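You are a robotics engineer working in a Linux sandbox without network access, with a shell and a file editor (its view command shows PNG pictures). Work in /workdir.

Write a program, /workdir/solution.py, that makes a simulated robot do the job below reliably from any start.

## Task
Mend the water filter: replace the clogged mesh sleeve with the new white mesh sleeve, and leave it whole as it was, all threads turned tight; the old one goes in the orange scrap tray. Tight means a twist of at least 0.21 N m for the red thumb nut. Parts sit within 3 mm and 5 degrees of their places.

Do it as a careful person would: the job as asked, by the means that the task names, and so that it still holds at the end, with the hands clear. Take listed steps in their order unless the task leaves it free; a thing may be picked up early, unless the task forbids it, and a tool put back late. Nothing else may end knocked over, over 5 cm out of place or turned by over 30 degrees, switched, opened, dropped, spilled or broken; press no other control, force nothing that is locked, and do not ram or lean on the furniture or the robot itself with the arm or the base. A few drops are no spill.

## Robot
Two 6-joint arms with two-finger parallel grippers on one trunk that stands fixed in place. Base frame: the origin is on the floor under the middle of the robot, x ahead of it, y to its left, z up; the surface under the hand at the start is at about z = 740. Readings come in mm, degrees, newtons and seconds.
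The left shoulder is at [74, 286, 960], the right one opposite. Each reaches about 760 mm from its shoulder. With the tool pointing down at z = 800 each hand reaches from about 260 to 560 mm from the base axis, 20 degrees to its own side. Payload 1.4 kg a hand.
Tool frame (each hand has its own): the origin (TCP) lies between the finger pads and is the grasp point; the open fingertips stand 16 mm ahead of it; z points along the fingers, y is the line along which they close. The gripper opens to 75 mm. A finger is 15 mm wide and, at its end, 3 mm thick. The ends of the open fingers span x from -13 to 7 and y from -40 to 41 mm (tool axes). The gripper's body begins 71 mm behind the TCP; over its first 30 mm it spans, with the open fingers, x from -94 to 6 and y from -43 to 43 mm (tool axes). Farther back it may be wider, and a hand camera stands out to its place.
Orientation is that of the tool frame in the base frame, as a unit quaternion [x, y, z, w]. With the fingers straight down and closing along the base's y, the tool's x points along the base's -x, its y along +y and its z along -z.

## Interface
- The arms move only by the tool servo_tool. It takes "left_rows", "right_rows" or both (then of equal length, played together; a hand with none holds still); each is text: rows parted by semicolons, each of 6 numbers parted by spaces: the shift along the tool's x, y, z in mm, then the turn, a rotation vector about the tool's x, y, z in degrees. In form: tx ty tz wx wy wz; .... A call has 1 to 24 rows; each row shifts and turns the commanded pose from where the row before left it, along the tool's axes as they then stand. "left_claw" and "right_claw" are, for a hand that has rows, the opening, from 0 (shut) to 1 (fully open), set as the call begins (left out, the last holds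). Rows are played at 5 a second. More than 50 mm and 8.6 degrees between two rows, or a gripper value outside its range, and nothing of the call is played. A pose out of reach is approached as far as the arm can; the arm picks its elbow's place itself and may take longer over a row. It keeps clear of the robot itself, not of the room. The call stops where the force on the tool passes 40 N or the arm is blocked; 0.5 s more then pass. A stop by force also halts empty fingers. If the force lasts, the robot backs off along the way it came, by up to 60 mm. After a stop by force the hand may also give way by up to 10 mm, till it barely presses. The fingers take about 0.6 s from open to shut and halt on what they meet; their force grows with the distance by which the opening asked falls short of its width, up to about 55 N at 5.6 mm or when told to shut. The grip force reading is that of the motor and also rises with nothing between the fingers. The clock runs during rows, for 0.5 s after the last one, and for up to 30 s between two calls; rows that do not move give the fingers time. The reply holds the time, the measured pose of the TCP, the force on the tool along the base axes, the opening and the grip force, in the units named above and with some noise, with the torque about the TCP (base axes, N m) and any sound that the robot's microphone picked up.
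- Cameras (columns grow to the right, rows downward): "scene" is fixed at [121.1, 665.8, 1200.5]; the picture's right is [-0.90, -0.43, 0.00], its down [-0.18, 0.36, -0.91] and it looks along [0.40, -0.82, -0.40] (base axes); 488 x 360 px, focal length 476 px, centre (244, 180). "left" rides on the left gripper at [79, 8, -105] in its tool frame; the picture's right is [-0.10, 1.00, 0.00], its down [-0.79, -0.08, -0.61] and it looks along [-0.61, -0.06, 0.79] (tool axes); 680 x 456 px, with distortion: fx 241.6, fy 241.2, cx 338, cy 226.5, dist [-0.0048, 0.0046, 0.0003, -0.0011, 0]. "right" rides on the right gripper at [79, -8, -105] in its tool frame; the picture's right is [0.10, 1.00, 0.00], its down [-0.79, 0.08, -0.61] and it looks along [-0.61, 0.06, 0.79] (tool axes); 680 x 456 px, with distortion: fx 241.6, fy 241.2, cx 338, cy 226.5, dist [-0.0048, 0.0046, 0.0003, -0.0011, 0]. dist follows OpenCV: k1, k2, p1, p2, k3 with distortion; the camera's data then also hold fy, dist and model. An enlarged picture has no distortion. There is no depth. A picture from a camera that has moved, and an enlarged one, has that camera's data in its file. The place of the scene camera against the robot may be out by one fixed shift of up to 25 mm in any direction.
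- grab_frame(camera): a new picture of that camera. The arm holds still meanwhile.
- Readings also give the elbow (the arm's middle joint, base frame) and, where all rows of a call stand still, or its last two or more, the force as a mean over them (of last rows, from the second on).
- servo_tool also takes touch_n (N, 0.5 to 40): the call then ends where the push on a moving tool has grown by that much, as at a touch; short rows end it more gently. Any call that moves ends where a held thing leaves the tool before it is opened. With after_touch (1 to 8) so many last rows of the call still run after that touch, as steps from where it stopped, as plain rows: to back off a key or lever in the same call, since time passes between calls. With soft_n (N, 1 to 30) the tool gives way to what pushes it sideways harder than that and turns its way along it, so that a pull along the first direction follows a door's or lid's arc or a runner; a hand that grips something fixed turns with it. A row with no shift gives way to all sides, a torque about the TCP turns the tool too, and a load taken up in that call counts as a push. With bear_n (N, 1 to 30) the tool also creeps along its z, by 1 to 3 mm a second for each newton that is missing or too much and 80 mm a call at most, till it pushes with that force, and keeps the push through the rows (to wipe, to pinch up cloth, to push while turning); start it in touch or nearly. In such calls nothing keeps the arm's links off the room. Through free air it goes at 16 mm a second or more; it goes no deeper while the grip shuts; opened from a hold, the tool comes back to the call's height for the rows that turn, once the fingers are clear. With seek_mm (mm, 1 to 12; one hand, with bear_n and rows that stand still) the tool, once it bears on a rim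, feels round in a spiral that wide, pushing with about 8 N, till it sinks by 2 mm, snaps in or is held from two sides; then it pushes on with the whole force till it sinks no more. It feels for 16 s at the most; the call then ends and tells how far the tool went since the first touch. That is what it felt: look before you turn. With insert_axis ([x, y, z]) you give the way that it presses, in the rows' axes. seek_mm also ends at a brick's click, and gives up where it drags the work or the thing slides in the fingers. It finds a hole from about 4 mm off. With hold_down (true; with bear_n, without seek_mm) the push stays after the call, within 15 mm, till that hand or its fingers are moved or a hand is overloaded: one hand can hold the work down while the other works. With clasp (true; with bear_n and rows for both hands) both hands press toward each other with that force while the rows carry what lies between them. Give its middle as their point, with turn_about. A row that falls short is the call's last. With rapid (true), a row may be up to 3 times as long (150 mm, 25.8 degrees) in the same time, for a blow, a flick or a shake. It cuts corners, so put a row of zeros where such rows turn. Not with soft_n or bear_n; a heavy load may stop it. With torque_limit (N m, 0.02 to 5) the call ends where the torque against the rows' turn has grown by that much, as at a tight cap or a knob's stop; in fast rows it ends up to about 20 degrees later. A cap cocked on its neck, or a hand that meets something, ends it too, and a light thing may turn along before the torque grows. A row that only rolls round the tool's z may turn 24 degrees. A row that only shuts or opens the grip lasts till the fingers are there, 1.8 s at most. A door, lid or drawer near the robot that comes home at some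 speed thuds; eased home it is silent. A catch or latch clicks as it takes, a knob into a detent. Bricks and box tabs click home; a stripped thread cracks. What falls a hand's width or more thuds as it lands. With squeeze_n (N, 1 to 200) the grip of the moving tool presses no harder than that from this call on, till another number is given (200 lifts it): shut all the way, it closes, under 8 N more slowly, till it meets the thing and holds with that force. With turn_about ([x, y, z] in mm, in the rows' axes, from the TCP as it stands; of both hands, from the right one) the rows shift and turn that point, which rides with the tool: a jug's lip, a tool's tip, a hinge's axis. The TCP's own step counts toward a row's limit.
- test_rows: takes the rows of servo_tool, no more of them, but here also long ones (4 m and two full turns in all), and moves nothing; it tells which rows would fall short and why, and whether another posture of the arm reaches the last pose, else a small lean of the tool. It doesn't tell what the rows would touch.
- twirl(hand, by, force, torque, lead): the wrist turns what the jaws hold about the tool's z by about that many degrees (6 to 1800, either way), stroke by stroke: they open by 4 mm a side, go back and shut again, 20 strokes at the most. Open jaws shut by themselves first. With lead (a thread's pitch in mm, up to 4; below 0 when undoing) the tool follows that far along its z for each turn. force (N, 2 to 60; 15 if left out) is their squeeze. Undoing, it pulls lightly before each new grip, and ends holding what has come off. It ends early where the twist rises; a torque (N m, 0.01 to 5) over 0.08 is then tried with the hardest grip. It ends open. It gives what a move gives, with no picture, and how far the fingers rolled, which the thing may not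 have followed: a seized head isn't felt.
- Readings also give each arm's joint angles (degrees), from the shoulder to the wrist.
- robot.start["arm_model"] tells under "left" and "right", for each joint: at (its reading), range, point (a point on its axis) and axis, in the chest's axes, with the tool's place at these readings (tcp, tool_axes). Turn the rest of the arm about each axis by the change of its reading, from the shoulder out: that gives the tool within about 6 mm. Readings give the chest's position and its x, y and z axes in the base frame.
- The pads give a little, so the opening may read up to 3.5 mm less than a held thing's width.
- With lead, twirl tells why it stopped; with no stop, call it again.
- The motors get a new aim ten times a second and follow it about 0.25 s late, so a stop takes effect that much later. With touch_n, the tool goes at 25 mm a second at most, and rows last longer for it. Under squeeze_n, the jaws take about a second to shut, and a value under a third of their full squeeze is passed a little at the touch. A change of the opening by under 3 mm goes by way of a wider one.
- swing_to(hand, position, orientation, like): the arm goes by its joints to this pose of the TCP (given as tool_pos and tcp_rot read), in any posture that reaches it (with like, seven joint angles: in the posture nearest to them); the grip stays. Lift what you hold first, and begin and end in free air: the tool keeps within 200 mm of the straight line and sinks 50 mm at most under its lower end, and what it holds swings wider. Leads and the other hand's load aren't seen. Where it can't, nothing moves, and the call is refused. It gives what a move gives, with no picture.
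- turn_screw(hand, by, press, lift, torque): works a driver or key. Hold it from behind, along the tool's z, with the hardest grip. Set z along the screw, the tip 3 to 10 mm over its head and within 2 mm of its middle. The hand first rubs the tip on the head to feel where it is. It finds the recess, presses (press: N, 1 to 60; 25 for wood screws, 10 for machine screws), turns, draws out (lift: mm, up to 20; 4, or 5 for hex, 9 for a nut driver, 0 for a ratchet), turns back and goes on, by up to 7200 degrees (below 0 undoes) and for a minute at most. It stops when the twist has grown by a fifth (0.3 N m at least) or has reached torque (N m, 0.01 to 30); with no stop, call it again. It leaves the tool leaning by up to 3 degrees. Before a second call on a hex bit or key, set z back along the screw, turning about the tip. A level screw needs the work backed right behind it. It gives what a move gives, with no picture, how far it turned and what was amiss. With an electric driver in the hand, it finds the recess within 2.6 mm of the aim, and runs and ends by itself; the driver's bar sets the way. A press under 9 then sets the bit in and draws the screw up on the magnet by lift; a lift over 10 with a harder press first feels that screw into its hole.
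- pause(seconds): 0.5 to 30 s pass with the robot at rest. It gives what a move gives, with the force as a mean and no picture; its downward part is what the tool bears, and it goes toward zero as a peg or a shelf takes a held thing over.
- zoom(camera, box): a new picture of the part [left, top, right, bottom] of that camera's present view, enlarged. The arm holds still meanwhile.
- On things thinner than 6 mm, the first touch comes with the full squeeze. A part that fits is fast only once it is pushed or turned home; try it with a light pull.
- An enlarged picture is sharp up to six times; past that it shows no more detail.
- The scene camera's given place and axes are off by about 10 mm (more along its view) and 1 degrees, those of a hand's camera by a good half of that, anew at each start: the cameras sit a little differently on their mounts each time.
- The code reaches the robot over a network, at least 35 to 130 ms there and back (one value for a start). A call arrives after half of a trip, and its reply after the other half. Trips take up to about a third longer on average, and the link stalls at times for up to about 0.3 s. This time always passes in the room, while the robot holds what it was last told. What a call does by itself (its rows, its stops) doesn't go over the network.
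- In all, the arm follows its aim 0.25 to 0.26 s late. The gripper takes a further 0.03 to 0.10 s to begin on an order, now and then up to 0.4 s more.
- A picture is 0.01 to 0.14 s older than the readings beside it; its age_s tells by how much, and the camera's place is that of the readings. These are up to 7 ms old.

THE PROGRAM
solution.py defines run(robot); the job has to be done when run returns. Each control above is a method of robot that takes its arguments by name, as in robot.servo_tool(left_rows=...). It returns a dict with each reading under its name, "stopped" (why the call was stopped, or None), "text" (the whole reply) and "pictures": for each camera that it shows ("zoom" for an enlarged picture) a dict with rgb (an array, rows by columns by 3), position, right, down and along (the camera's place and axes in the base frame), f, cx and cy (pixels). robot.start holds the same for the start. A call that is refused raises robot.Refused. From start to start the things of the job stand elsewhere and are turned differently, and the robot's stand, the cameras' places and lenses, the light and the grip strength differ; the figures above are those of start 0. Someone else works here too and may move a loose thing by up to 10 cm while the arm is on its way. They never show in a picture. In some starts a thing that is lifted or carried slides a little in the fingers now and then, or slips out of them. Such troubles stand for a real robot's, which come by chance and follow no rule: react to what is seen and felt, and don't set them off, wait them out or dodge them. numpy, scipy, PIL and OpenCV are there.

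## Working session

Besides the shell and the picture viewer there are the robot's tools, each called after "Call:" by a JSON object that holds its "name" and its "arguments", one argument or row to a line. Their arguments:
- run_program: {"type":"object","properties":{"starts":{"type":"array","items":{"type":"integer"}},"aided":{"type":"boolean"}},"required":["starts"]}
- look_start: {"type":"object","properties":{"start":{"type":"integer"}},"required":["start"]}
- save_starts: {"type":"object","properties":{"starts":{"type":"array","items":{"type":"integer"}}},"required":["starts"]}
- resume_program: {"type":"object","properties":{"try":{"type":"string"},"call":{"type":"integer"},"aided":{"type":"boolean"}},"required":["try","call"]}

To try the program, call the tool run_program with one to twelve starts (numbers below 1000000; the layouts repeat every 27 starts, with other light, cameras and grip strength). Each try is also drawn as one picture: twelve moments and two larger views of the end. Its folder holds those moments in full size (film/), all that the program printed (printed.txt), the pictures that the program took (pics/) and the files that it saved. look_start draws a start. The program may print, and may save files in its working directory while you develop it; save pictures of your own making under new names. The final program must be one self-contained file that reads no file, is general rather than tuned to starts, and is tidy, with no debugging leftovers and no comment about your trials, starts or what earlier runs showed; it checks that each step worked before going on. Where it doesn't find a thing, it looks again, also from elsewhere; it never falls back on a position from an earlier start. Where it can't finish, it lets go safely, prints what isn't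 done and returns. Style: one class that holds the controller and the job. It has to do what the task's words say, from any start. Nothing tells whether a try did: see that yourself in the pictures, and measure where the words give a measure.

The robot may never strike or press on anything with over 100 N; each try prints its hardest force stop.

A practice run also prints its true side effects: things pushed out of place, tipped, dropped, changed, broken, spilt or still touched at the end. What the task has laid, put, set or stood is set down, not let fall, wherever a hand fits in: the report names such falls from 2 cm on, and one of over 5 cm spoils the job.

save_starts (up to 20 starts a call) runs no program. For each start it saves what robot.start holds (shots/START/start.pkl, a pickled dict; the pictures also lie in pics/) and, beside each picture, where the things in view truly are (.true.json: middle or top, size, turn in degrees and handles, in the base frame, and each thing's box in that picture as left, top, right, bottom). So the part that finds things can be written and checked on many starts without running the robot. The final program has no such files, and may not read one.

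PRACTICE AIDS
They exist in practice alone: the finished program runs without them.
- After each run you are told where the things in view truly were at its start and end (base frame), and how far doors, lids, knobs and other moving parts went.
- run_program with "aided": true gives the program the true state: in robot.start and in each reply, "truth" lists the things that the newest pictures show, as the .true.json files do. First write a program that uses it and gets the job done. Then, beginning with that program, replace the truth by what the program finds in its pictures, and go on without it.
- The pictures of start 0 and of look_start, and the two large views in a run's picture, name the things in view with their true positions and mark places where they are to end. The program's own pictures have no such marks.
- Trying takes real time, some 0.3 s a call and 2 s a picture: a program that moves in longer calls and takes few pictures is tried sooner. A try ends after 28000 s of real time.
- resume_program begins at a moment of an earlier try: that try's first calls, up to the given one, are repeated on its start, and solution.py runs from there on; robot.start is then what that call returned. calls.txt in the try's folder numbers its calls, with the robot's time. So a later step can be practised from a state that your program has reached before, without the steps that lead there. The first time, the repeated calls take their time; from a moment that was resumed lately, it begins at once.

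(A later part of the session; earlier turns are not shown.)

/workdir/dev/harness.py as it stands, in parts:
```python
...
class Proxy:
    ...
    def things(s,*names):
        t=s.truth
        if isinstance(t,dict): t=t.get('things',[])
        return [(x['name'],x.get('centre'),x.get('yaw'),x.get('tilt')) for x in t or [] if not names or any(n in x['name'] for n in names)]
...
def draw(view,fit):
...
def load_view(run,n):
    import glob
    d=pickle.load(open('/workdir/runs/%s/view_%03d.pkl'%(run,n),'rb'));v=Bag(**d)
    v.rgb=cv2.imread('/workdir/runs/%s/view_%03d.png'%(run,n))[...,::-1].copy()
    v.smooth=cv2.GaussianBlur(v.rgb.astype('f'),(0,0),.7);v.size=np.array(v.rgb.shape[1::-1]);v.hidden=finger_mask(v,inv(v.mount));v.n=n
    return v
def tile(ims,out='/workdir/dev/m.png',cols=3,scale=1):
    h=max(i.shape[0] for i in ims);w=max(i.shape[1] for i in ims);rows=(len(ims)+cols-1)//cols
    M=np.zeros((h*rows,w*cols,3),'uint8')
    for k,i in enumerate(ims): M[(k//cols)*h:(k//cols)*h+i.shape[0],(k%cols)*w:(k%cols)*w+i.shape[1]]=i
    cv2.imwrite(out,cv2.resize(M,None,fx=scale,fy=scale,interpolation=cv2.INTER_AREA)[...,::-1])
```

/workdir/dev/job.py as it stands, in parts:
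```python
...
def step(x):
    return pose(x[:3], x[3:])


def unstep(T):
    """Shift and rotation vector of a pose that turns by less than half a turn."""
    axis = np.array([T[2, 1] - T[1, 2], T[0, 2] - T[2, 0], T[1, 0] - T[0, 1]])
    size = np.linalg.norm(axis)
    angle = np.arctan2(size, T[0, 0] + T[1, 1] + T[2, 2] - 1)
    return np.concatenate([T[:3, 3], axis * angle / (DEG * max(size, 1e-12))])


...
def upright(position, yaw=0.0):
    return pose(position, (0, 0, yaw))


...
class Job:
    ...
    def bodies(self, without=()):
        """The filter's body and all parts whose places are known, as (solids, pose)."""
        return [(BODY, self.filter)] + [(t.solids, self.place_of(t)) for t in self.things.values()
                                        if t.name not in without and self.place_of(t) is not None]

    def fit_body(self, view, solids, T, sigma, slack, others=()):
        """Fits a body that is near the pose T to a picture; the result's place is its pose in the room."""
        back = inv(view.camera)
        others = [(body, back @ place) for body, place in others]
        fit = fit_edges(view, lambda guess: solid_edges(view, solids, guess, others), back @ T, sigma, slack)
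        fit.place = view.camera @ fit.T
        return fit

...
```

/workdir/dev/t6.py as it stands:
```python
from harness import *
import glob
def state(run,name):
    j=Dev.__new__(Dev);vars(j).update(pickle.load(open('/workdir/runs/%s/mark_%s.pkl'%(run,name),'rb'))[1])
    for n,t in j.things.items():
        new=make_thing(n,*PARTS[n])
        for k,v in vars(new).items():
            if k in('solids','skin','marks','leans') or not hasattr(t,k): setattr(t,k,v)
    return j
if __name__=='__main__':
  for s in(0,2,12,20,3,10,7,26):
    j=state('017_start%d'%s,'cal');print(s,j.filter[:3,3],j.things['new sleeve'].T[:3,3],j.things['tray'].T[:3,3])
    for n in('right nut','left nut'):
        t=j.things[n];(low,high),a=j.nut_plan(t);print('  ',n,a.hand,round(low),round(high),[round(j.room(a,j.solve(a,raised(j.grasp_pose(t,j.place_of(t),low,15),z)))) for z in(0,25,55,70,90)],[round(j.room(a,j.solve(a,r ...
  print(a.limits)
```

View /workdir/dev/m.png

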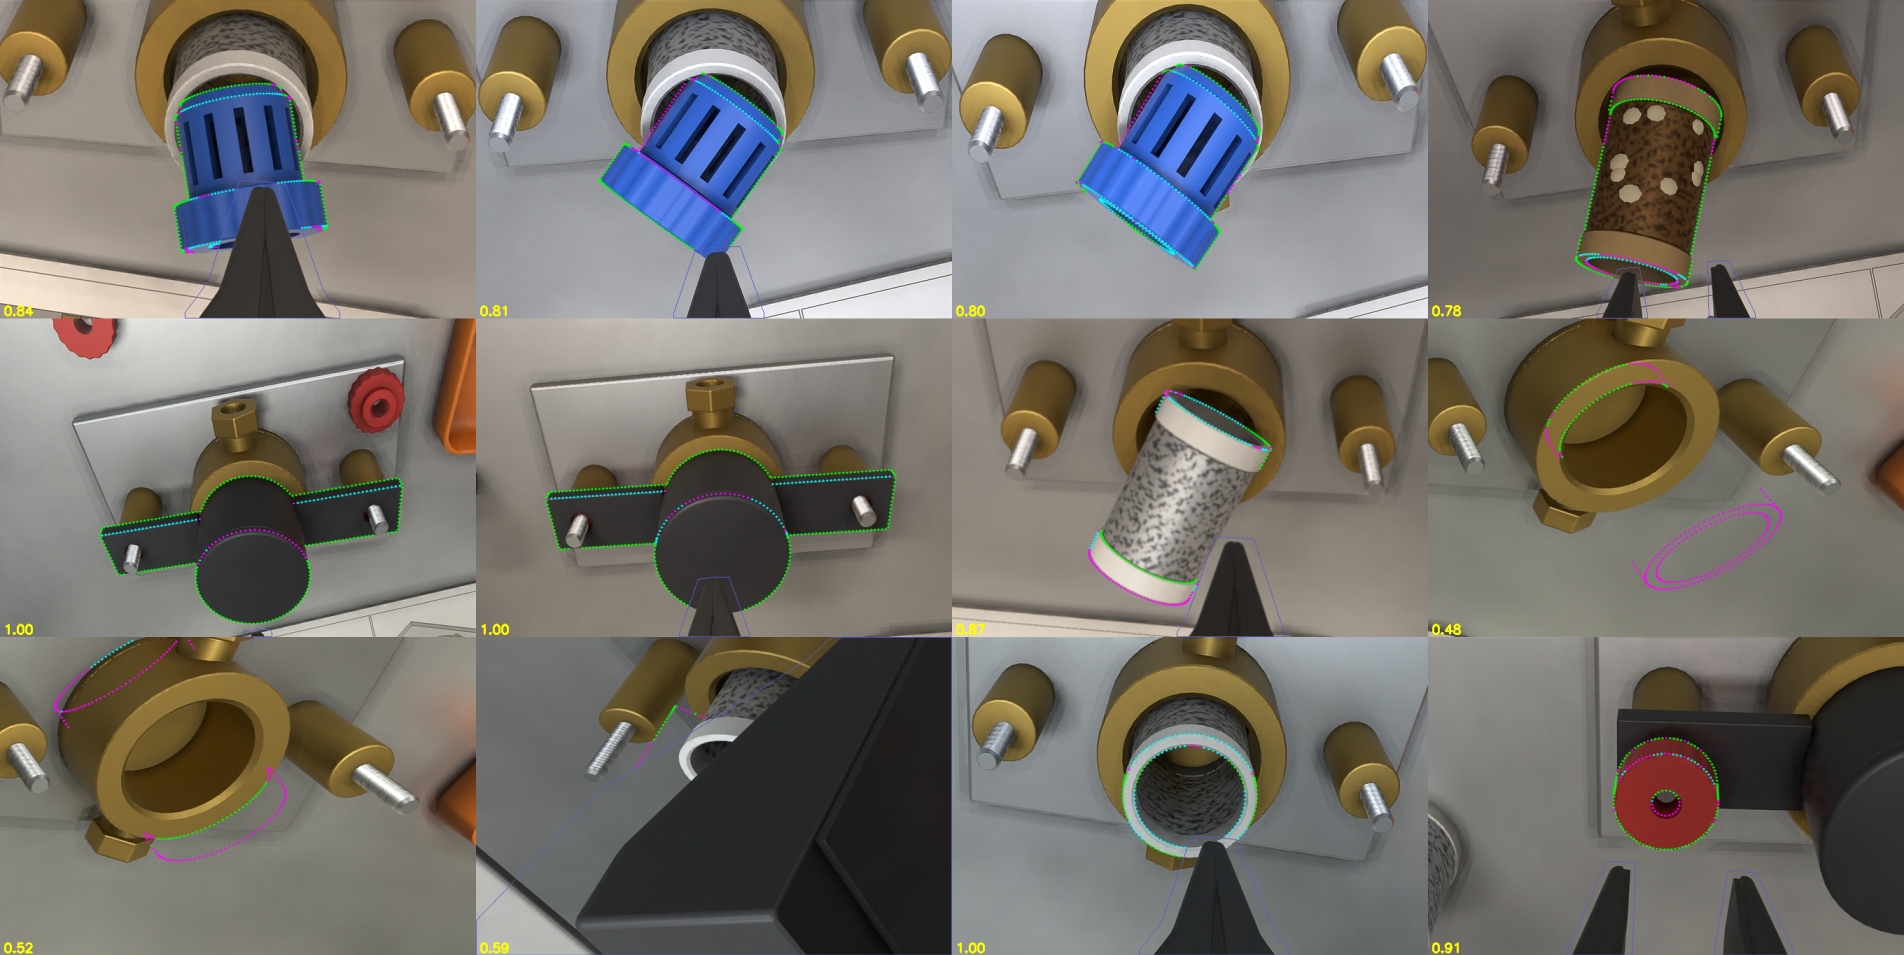

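```bash
cd /workdir/dev; export OMP_NUM_THREADS=1; cat > t45.py <<'E'
from t6 import *
ims=[];run='040_start6014'
j=state(run,'s7');t=j.things['cover']
for n,at,yaw in((350,(496.6,51.8,847.3),-1.6),(353,(496.7,51.6,833.8),-1.1),(359,(496.6,52.3,828),-1.5)):
    v=load_view(run,n);j.filter=v.filter
    f=Job.fit_body(j,v,t.solids,upright(at,yaw),[3,3,4,2,2,3],7,j.bodies(['cover']));print(n,f.share,f.score,v.opening);ims.append(draw(v,f))
    rng=np.random.default_rng(0);fs=[Job.fit_body(j,v,t.solids,upright(at,yaw)@step(rng.normal(size=6)*[3,1,4,2,3,2]),[3,3,4,2,2,3],7,j.bodies(['cover'])) for _ in range(40)]
    g=max(fs,key=lambda f:f.score);print('   ',g.share,g.score,unstep(inv(f.place)@g.place),np.mean([h.share>.8 for h in fs]));ims.append(draw(v,g))
tile(ims,cols=2,scale=1)
E
python3 t45.py; grep -E '^35[34] ' ../runs/040_start6014/fits.txt | cut -c1-100 | head -12
```

```text
350 0.9919028340080972 1.9450708780852322 58.0
    0.9919028340080972 1.9808835502615407 [-0.04  0.    0.03 -0.01  0.11 -0.01] 0.625
353 0.4112903225806452 0.8206309819213045 57.6
    0.9878542510121457 1.9711875843454791 [ 0.16  0.03 -0.32  0.06 -0.13 -5.32] 0.075
359 0.43548387096774194 0.858560794044665 57.6
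    0.9878542510121457 1.9711875843454791 [ 0.14  0.01 -0.33  0.11  0.09 -5.  ] 0.075
353 cover* 0.41 lean 0.4 d [-0.3  0.1  0.2] at [496.7  51.6 833.8] yaw -1.1
353 cover* 0.40 lean 1.3 d [1.9 0.3 1.2] at [501.7  51.6 831.4] yaw -2.9
353 cover* 0.41 lean 2.3 d [-1.5  0.6 -1.2] at [492.7  52.2 835.9] yaw -2.9
354 cover* 0.45 lean 0.4 d [-0.2  0.1  0.1] at [496.8  51.6 833.7] yaw -1.0
354 cover* 0.44 lean 2.5 d [-1.7  1.2  6.4] at [502.8  52.2 830.8] yaw -2.8
354 cover* 0.35 lean 2.6 d [-0.3 -1.7 -5. ] at [489.1  50.2 837.9] yaw -4.0
354 cover* 0.33 lean 7.9 d [ 9.2 -0.2 -1.1] at [494.   51.4 834.4] yaw -0.7
354 cover* 0.26 lean 18.5 d [2.2 0.7 9. ] at [494.   51.8 834.8] yaw -2.2
354 cover* 0.28 lean 12.1 d [ 7.5  6.9 -2.8] at [485.3  59.  842.4] yaw -2.3
354 cover* 0.34 lean 15.8 d [-7.2  0.9 -2.6] at [501.8  52.3 833.5] yaw -3.6
354 cover* 0.28 lean 24.4 d [-4.3  3.9 -6.2] at [512.9  54.8 821.1] yaw -1.4
354 cover* 0.34 lean 24.5 d [-2.3 -1.2 -6.3] at [498.5  50.6 838.5] yaw -3.9
```

View /workdir/dev/m.png

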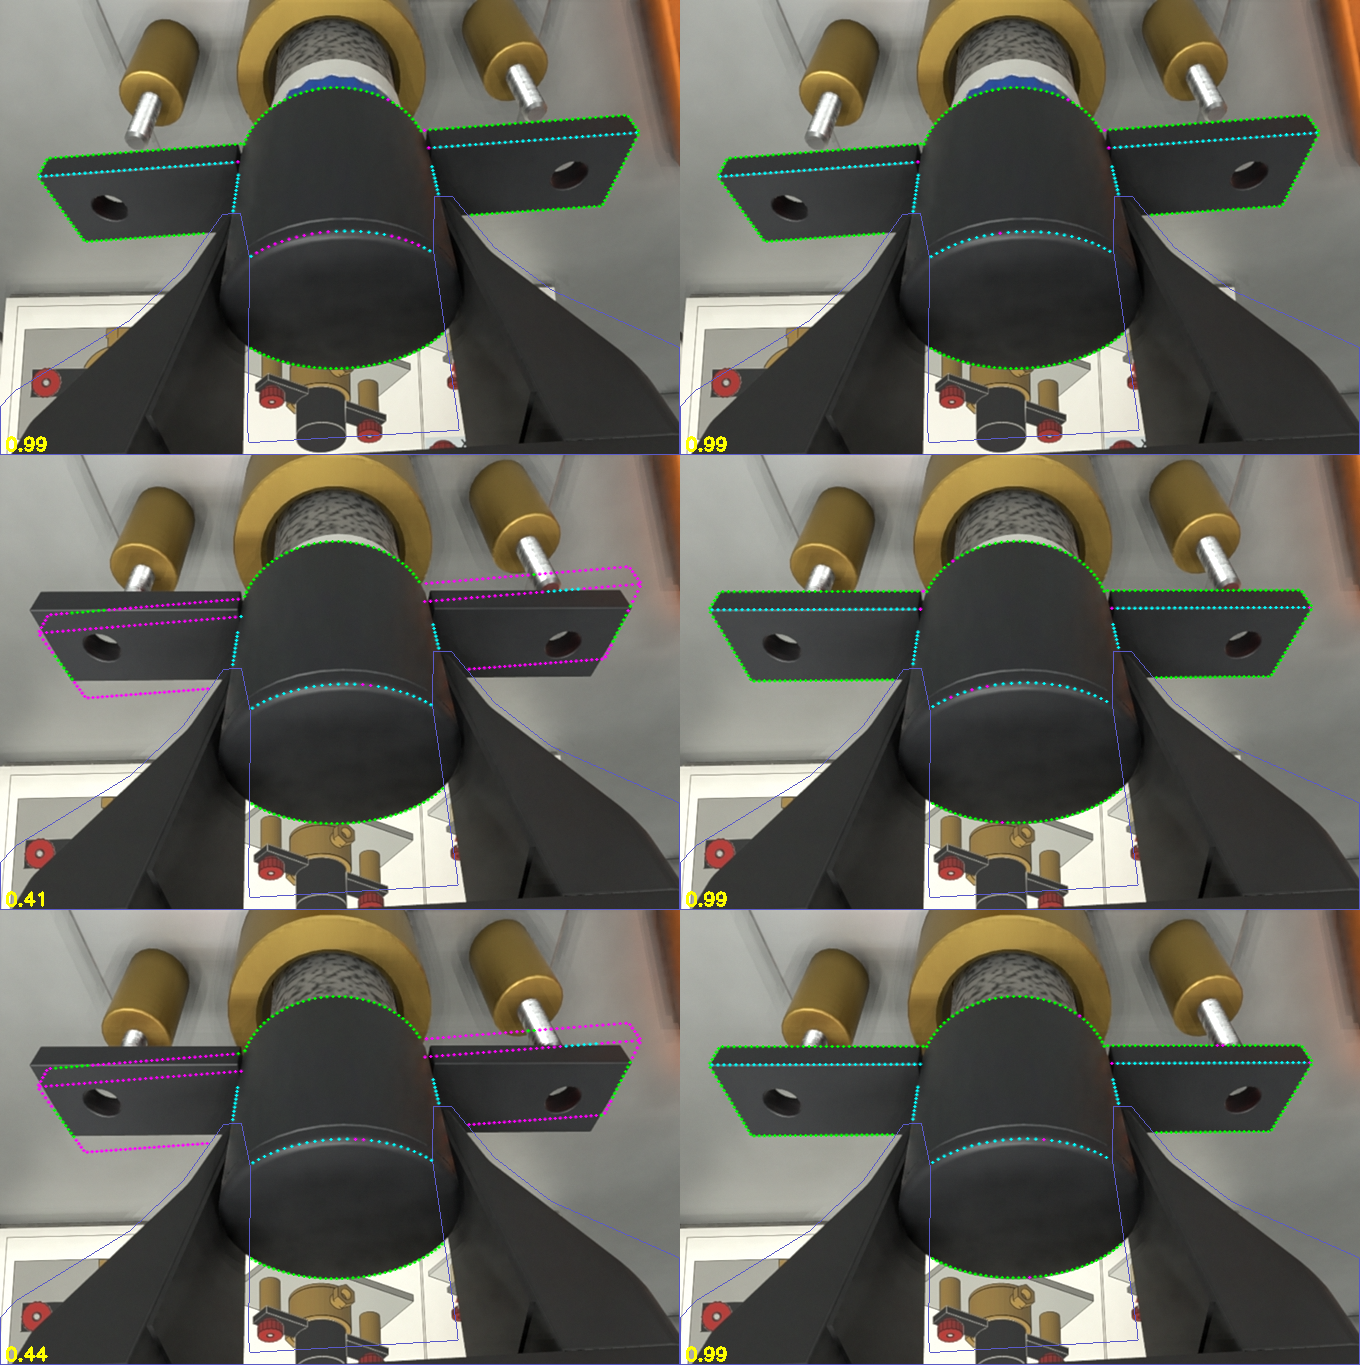

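```bash
cd /workdir; ls; ls src dev | head -120; wc -l src/*.py; grep -n "def measure_grasp" -A60 src/e_job.py
```

```text
dev
pics
runs
shots
solution.py
src
src_v1
src_v10
src_v2
src_v3
src_v4
src_v5
src_v6
src_v7
src_v8
src_v9
start0
dev:
__pycache__
ana.py
ba.py
build.sh
cal1.pkl
cal1.py
cal2.py
cal3.py
d0.txt
d1.py
d1.txt
d2.py
d2.txt
d3.py
dims.py
dry.py
ed.py
end0.png
end1.png
endm.py
eng.py
fing.py
fit1.py
fric.py
good_023.py
good_034.py
harness.py
job.py
job_old.py
kin.py
lay.py
lg.py
lg2.py
lib0.py
m.png
m2.png
m_scene0.png
m_scene1.png
mont.py
ov.py
probe2.pkl
scan.py
sol_dev.py
sol_drop.py
sol_tip.py
sol_tip2.py
sur.py
t1.py
t10.py
t11.py
t12.py
t13.py
t14.py
t15.py
t16.py
t17.py
t18.py
t2.py
t20.py
t21.py
t22.py
t23.py
t24.py
t25.py
t26.py
t27.py
t28.py
t29.py
t3.py
t30.py
t31.py
t32.py
t33.py
t34.py
t35.py
t36.py
t37.py
t38.py
t39.py
t4.py
t40.py
t41.py
t42.py
t43.py
t44.py
t45.py
t5.py
t6.py
t7.py
t8.py
t9.py
zm.py
zm2.py
zm3.py
zm4.py

src:
a_geom.py
b_vision.py
c_model.py
d_ctrl.py
e_job.py
  127 src/a_geom.py
  296 src/b_vision.py
   87 src/c_model.py
  375 src/d_ctrl.py
  929 src/e_job.py
 1814 total
204:    def measure_grasp(self, thing):
205-        """Measures how a part sits in the fingers, in which it may have slid or swung."""
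206-        arm = thing.arm
207-        fit = self.fit_thing(arm, thing, [self.place_of(thing)], 3, 2)
208-        if fit.share < 0.65:
209-            swung = [self.tool(arm) @ pose(turn=(0, a, 0)) @ thing.grasp for a in (0, 20, -20, 40, -40, 60, -60)]
210-            wider = self.fit_thing(arm, thing, swung, 8, 8)
211-            fit = wider if wider.score > fit.score + 0.1 else fit
212-        if fit.share > 0.5:
213-            thing.grasp = true_mount(arm, arm.errors) @ fit.T
214-
215-    # ------------------------------------------------------------ planning
216-
217-    def clearance(self, arm, q, opening, without=(), load=None, lifts=(0,)):
218-        """How far the hand and its load stay from the things and the robot's body, at each of these lifts."""
219-        points = hand_points(opening) if load is None else np.vstack([hand_points(opening), load])
220-        in_room, on_robot = (np.vstack([apply(raised(T, z), points) for z in lifts])
221-                             for T in (self.tool(arm, q), forward(arm, q)))
222-        return min(distance_to(self.bodies(without), in_room), distance_to([(SLAB, np.eye(4))], on_robot) - 7)
223-
224-    def merit(self, arm, thing, T, yaw, tilt):
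225-        """How well the arm can hold a part at this place and lift it from there; below 0 if it can't."""
226-        tool = grasp_pose(thing, T, yaw, tilt)
227-        if apply(tool, (110, 0, -95))[2] < TABLE + 30 or apply(tool, (-94, 0, -66))[2] < TABLE + 10:
228-            return -1.0
229-        low = self.solve(arm, tool)
230-        if self.room(arm, low) < 2 or any(np.abs(low - q).max() < 10 for q in arm.barred):
231-            return -1.0
232-        height = bottom_of(thing, T) - TABLE
233-        rise = max(50 + thing.seat[2, 3] + thing.gates[0] - height, 60)
234-        high = self.room(arm, self.solve(arm, raised(tool, rise), low))
235-        cramped = high < 2 and height < 10
236-        if cramped:
237-            high = self.room(arm, self.solve(arm, raised(tool, 80), low))
238-        room = min(self.room(arm, low), high)
239-        beside = [t.name for t in self.things.values() if height >= 10 and t.rest is not None and t.name != "cover"]
240-        clear = self.clearance(arm, low, thing.width + 16, [thing.name] + beside, lifts=(6 * thing.fallen, 25, 50))
241-        if room < 2 or clear < 3:
242-            return -1.0
243-        return (min(room, 15) / 15 + min(clear, 20) / 20 - abs(low[5]) / 400) * (0.45 if cramped else 1)
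244-
245-    def best_yaw(self, arm, thing, T, tilt, yaws=None):
246-        towards = T[:2, 3] - arm.points[0, :2]
247-        if yaws is None:
248-            yaws = np.arctan2(towards[1], towards[0]) / DEG + np.arange(-105, 106, 15)
249-        return max((self.merit(arm, thing, T, yaw, tilt), yaw) for yaw in yaws)
250-
251-    def plan(self, thing, places, arms=None, tilts=TILTS, askew=30):
252-        """The arm, its lean and its yaws that serve best to hold a part at each of these places in turn."""
253-        plans, turns = [], [turn for turn in range(-180, 180, 15) if abs(wrap(turn, 180)) <= askew]
254-        for tilt in tilts:
255-            for arm in arms or self.arms.values():
256-                for turn in [None] if thing.round else turns:
257-                    merits, yaws = zip(*(self.best_yaw(arm, thing, T, tilt, None if thing.round else [yaw_of(T) + turn])
258-                                         for T in places))
259-                    if min(merits) > 0:
260-                        cost = abs(tilt - 15) / 60 + (0 if thing.round else abs(wrap(turn, 180)) / 150)
261-                        plans.append(Bag(merit=min(merits) + 0.1 * sum(merits) - cost, arm=arm, tilt=tilt, yaws=yaws))
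262-            if any(plan.merit > 1.7 for plan in plans):
263-                break
264-        return max(plans, key=lambda plan: plan.merit, default=None)
```

```bash
cd /workdir; sed -n 1,204p src/e_job.py; cat dev/t45.py
```

```text
    def sight_fingers(self, arm):
        """Measures how the camera sits on the hand from the outline of the fingers."""
        tips = np.array([[x, y, z] for x, z in ((6, 16), (6, -30), (-40, -25)) for y in (-1, 1)], float)
        view = self.look(arm, apply(self.tool(arm), tips * [1, arm.opening / 2 + 8, 1]), 14)
        guesses = [pose((0, 0, nearer)) @ inv(true_mount(arm, arm.errors)) for nearer in (0, -9, 9)]
        fits = [fit_edges(view, lambda T: finger_edges(view, T), guess, DOUBT[12:], 15, 0.8) for guess in guesses]
        fit = max(fits, key=lambda f: f.share)
        if fit.share > 0.7:
            self.learn(arm, fit, None)
        return fit.share > 0.7

    def place_of(self, thing):
        if thing.arm:
            return self.tool(thing.arm) @ thing.grasp
        return thing.T if thing.rest is None else self.filter @ thing.rest

    def bodies(self, without=()):
        """The filter's body and all parts whose places are known, as (solids, pose)."""
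        return [(BODY, self.filter)] + [(t.solids, self.place_of(t)) for t in self.things.values()
                                        if t.name not in without and self.place_of(t) is not None]

    def fit_body(self, view, solids, T, sigma, slack, others=()):
        """Fits a body that is near the pose T to a picture; the result's place is its pose in the room."""
        back = inv(view.camera)
        others = [(body, back @ place) for body, place in others]
        fit = fit_edges(view, lambda guess: solid_edges(view, solids, guess, others), back @ T, sigma, slack)
        fit.place = view.camera @ fit.T
        return fit

    def fit_filter(self, arm, guess, slack):
        """Fits the filter's body, together with the parts that have not been touched yet, to a close picture."""
        parts = self.things.values()
        solids = BODY + [s for t in parts if t.untouched for s in moved(t.solids, t.seat[:3, 3])]
        others = [(t.solids, self.place_of(t) if t.arm else guess @ t.rest) for t in parts
                  if t.arm or t.rest is not None and not t.untouched]
        view = self.look(arm, apply(guess, skin_of(solids)), slack)
        return self.fit_body(view, solids, guess, [slack] * 3 + [slack / 4] * 3, slack, others)

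    def sight_filter(self, arm, near=(0, 0, 60)):
        """Measures anew where the filter stands, most exactly near this point of it."""
        for slack in (6, 20):
            fit = self.fit_filter(arm, self.filter, slack)
            if fit.share > SURE:
                self.filter = upright(apply(fit.place, near), yaw_of(fit.place)) @ pose(-np.array(near))
                return
        raise InterruptedError("filter")

    def spot_filter(self, arm, view):
        """Searches a wide picture for the filter as it now looks from above; gives the fit, or None."""
        marks = {m.y: m for m in BODY_MARKS}
        for thing in (self.things[name] for name in ("cover", "left nut", "right nut")):
            for m in thing.marks if thing.rest is not None else ():
                y = m.y + thing.seat[1, 3]
                marks[y] = mark(m.colour, m.height + thing.seat[2, 3], m.on, m.offs, y)
        for guess in likely_places(view, list(marks.values()), 17, count=3):
            if self.filter is not None and abs(wrap(yaw_of(guess) - yaw_of(self.filter))) > 90:
                guess = guess @ pose(turn=(0, 0, 180))
            fit = self.fit_filter(arm, guess, 22)
            if fit.share > SURE and lean_of(fit.place) < 12:
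                return fit
        return None

    def fit_thing(self, arm, thing, guesses, shift, leans, rough=False):
        """Fits a part to a close picture; it is within this shift and lean of a guess, likeliest the first."""
        view, fits = self.look(arm, np.vstack([apply(T, thing.skin) for T in guesses]), shift + 8), []
        solids = outlined(thing.solids) if rough else thing.solids
        for guess, lean in zip(guesses, np.broadcast_to(leans, len(guesses))):
            sigma = [shift, shift, max(shift, 4), lean, lean, 0.01 if thing.round else shift]
            ray = guess[:3, 3] - view.camera[:3, 3]
            for farther in (0, 1.5, -1.5) if len(guesses) < 16 else [0]:
                start = pose(farther * shift * ray / np.linalg.norm(ray)) @ guess
                fits.append(self.fit_body(view, solids, start, sigma, shift + 4, self.bodies([thing.name])))
                fits[-1].score -= rough and belied(view, thing, fits[-1].T)
        fit = max(fits, key=lambda fit: fit.score + 0.03 * (fit is fits[0]))
        pixels = project(view, apply(fit.T, thing.skin))
        fit.hidden = (sample(view.hidden, pixels[None]) > 0).mean()
        if ((pixels > 0) & (pixels < view.size)).all(1).mean() < 0.7:
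            fit.share = fit.score = 0.0
        return fit

    def fit_resting(self, arm, thing, guess, floor, shift, turns):
        """Fits a part that stands near the guess, turned by one of the turns, or that lies there after a fall."""
        middle = apply(guess, (0, 0, thing.top / 2))
        standing = [upright((*middle[:2], floor), yaw_of(guess) + turn) for turn in turns]
        lying = [guess] + tumbles(thing, guess) if thing.fallen else []
        leans = [0.7] * len(standing) + [10] * len(lying)
        return self.fit_thing(arm, thing, standing + lying, shift, leans, thing.fallen)

    def locate(self, arm, thing, guess, slack=6):
        """Measures a loose part that is near the guess; tells whether it is there."""
        floor = floor_under(thing, guess)
        fit = self.fit_resting(arm, thing, guess, bottom_of(thing, guess), slack + 6 * thing.fallen, [0])
        if fit.share > 0.25 and (fit.share < 0.85 or thing.fallen):
            fit = self.fit_resting(arm, thing, fit.place, floor, 4, range(0, 1 if thing.round else 180, 12))
        T = max(alike(thing, fit.place), key=lambda T: T[:3, 2] @ guess[:3, 2])
        # Of so many ways to lie, one matches almost anything a little.
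        least = 0 if lean_of(T) < 6 else 1.3 if thing.T is None else 1.15
        found = fit.share > SURE and fit.score > max(least, thing.fallen) and -14 < bottom_of(thing, T) - floor < 16
        if found and lean_of(T) > TIPPED:
            thing.T = T
        elif found:
            thing.T = upright(apply(T, (0, 0, thing.grip)) - [0, 0, thing.grip], yaw_of(T))
        return found

    def sight(self, arm, thing):
        """Measures anew where a part stands."""
        if thing.rest is not None:
            self.sight_filter(arm, apply(thing.rest, (0, 0, thing.grip)))
        elif not any(self.locate(arm, thing, thing.T, slack) for slack in (6, 14)):
            raise InterruptedError(thing.name)

    def spot(self, arm, thing, view):
        """Searches a wide picture for the tray, or for a part on the table."""
        if thing.name == "tray":
            place = tray_place(view)
            thing.T = thing.T if place is None else place
            return place is not None
        guesses = likely_places(view, thing.marks)
        if thing.fallen:
            guesses += self.strange_places(view, thing)
            guesses.sort(key=lambda T: np.linalg.norm(T[:2, 3] - thing.last_seen))
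        return self.confirm(arm, thing, guesses)

    def strange_places(self, view, thing):
        """Where a picture shows something unknown, of about this part's size, on table that was bare."""
        for solids, T in self.bodies([thing.name]):
            hide(view, apply(T, skin_of(solids)))
        strange = (self.table_depth() > 0) & top_view(view, TABLE, *AREA)[1] & ~bare_table(view)
        cells = peaks(cv2.GaussianBlur(strange.astype(np.float32), (0, 0), thing.width / 2.5), 0.2, 4)
        eye = view.camera[:3, 3]
        nearer = 1 - thing.width / 2 / (eye[2] - TABLE)
        return [upright((*(eye[:2] + nearer * (cell + AREA[0] - eye[:2])), TABLE)) for cell in cells]

    def confirm(self, arm, thing, guesses):
        """Looks closely for a part at each of these places that is not taken by another."""
        others = self.bodies([thing.name])
        return any(distance_to(others, guess[None, :3, 3] + [0, 0, 22]) > 8 and self.locate(arm, thing, guess, 10)
                   for guess in guesses)

    def review(self, arm):
        """Looks over the table below the hand; tells whether a part has been moved there meanwhile."""
        view, changed = self.survey(arm), False
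        for thing in self.things.values():
            if thing.T is not None and thing.name != "tray":
                guesses = [(np.linalg.norm((T - thing.T)[:2, 3]), T) for T in likely_places(view, thing.marks)]
                if all(way > 20 for way, _ in guesses):
                    changed |= self.confirm(arm, thing, [T for way, T in guesses if way < 120])
        return changed

    def outlooks(self, near):
        """Takes a camera to place after place, the nearest to this point first; gives the arm and its wide picture."""
        first = np.clip(near - [40, 0], OUTLOOKS[0], OUTLOOKS[-1])
        for x, y in [first] + sorted(OUTLOOKS, key=lambda place: np.linalg.norm(first - place)):
            for arm in sorted(self.arms.values(), key=lambda arm: arm.parked):
                q = self.vantage(arm, (x, y, TABLE + 215), 0)
                if q is not None and HANDS[arm.hand] * y > -120:
                    self.travel(arm, self.tool(arm, q))
                    yield arm, self.survey(arm)
                    break

    def spot_seated(self, arm, thing):
        """Tells whether the camera shows a part on its seat, or caught above it."""
        with suppress(InterruptedError):
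            self.sight_filter(arm)
        seat = self.seat_of(thing)
        fit = self.fit_thing(arm, thing, [raised(seat, z) for z in np.arange(0, thing.gates[0] + 4, 8)], 5, 3)
        if fit.share > SURE and fit.hidden < 0.5 and lean_of(fit.place) < TIPPED:
            thing.rest = inv(self.filter) @ fit.place
            self.measure_rest(arm, thing)
            return True
        return thing.fallen and self.locate(arm, thing, raised(seat, thing.gates[0] - 12), 10)

    def search(self, thing):
        """Looks for the tray, or for a part on the filter or on the table."""
        for arm, view in self.outlooks(thing.last_seen):
            if thing.handled and self.spot_seated(arm, thing) or self.spot(arm, thing, view):
                return
            thing.fallen = True
        raise RuntimeError("the %s was not found" % thing.name)

    def search_filter(self):
        for arm, view in self.outlooks(self.filter[:2, 3]):
            fit = self.spot_filter(arm, view)
            if fit:
                self.filter = upright(fit.place[:3, 3], yaw_of(fit.place))
                return
        raise RuntimeError("the filter was not found")

    def survey(self, arm):
        """A wide picture, in which what the hand holds counts as hiding the view."""
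        view, thing = self.look(arm), self.held(arm)
        if thing:
            hide(view, apply(self.place_of(thing), thing.skin))
        return view

    def measure_rest(self, arm, thing):
        """Measures how a part sits on the filter."""
        self.sight_filter(arm, thing.seat[:3, 3] + [0, 0, thing.top])
        fit = self.fit_thing(arm, thing, [self.place_of(thing)], 3, 2)
        if fit.share < 0.5:
            raise InterruptedError(thing.name)
        thing.rest = inv(self.filter) @ fit.place

    def measure_grasp(self, thing):
from t6 import *
ims=[];run='040_start6014'
j=state(run,'s7');t=j.things['cover']
for n,at,yaw in((350,(496.6,51.8,847.3),-1.6),(353,(496.7,51.6,833.8),-1.1),(359,(496.6,52.3,828),-1.5)):
    v=load_view(run,n);j.filter=v.filter
    f=Job.fit_body(j,v,t.solids,upright(at,yaw),[3,3,4,2,2,3],7,j.bodies(['cover']));print(n,f.share,f.score,v.opening);ims.append(draw(v,f))
    rng=np.random.default_rng(0);fs=[Job.fit_body(j,v,t.solids,upright(at,yaw)@step(rng.normal(size=6)*[3,1,4,2,3,2]),[3,3,4,2,2,3],7,j.bodies(['cover'])) for _ in range(40)]
    g=max(fs,key=lambda f:f.score);print('   ',g.share,g.score,unstep(inv(f.place)@g.place),np.mean([h.share>.8 for h in fs]));ims.append(draw(v,g))
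tile(ims,cols=2,scale=1)
```

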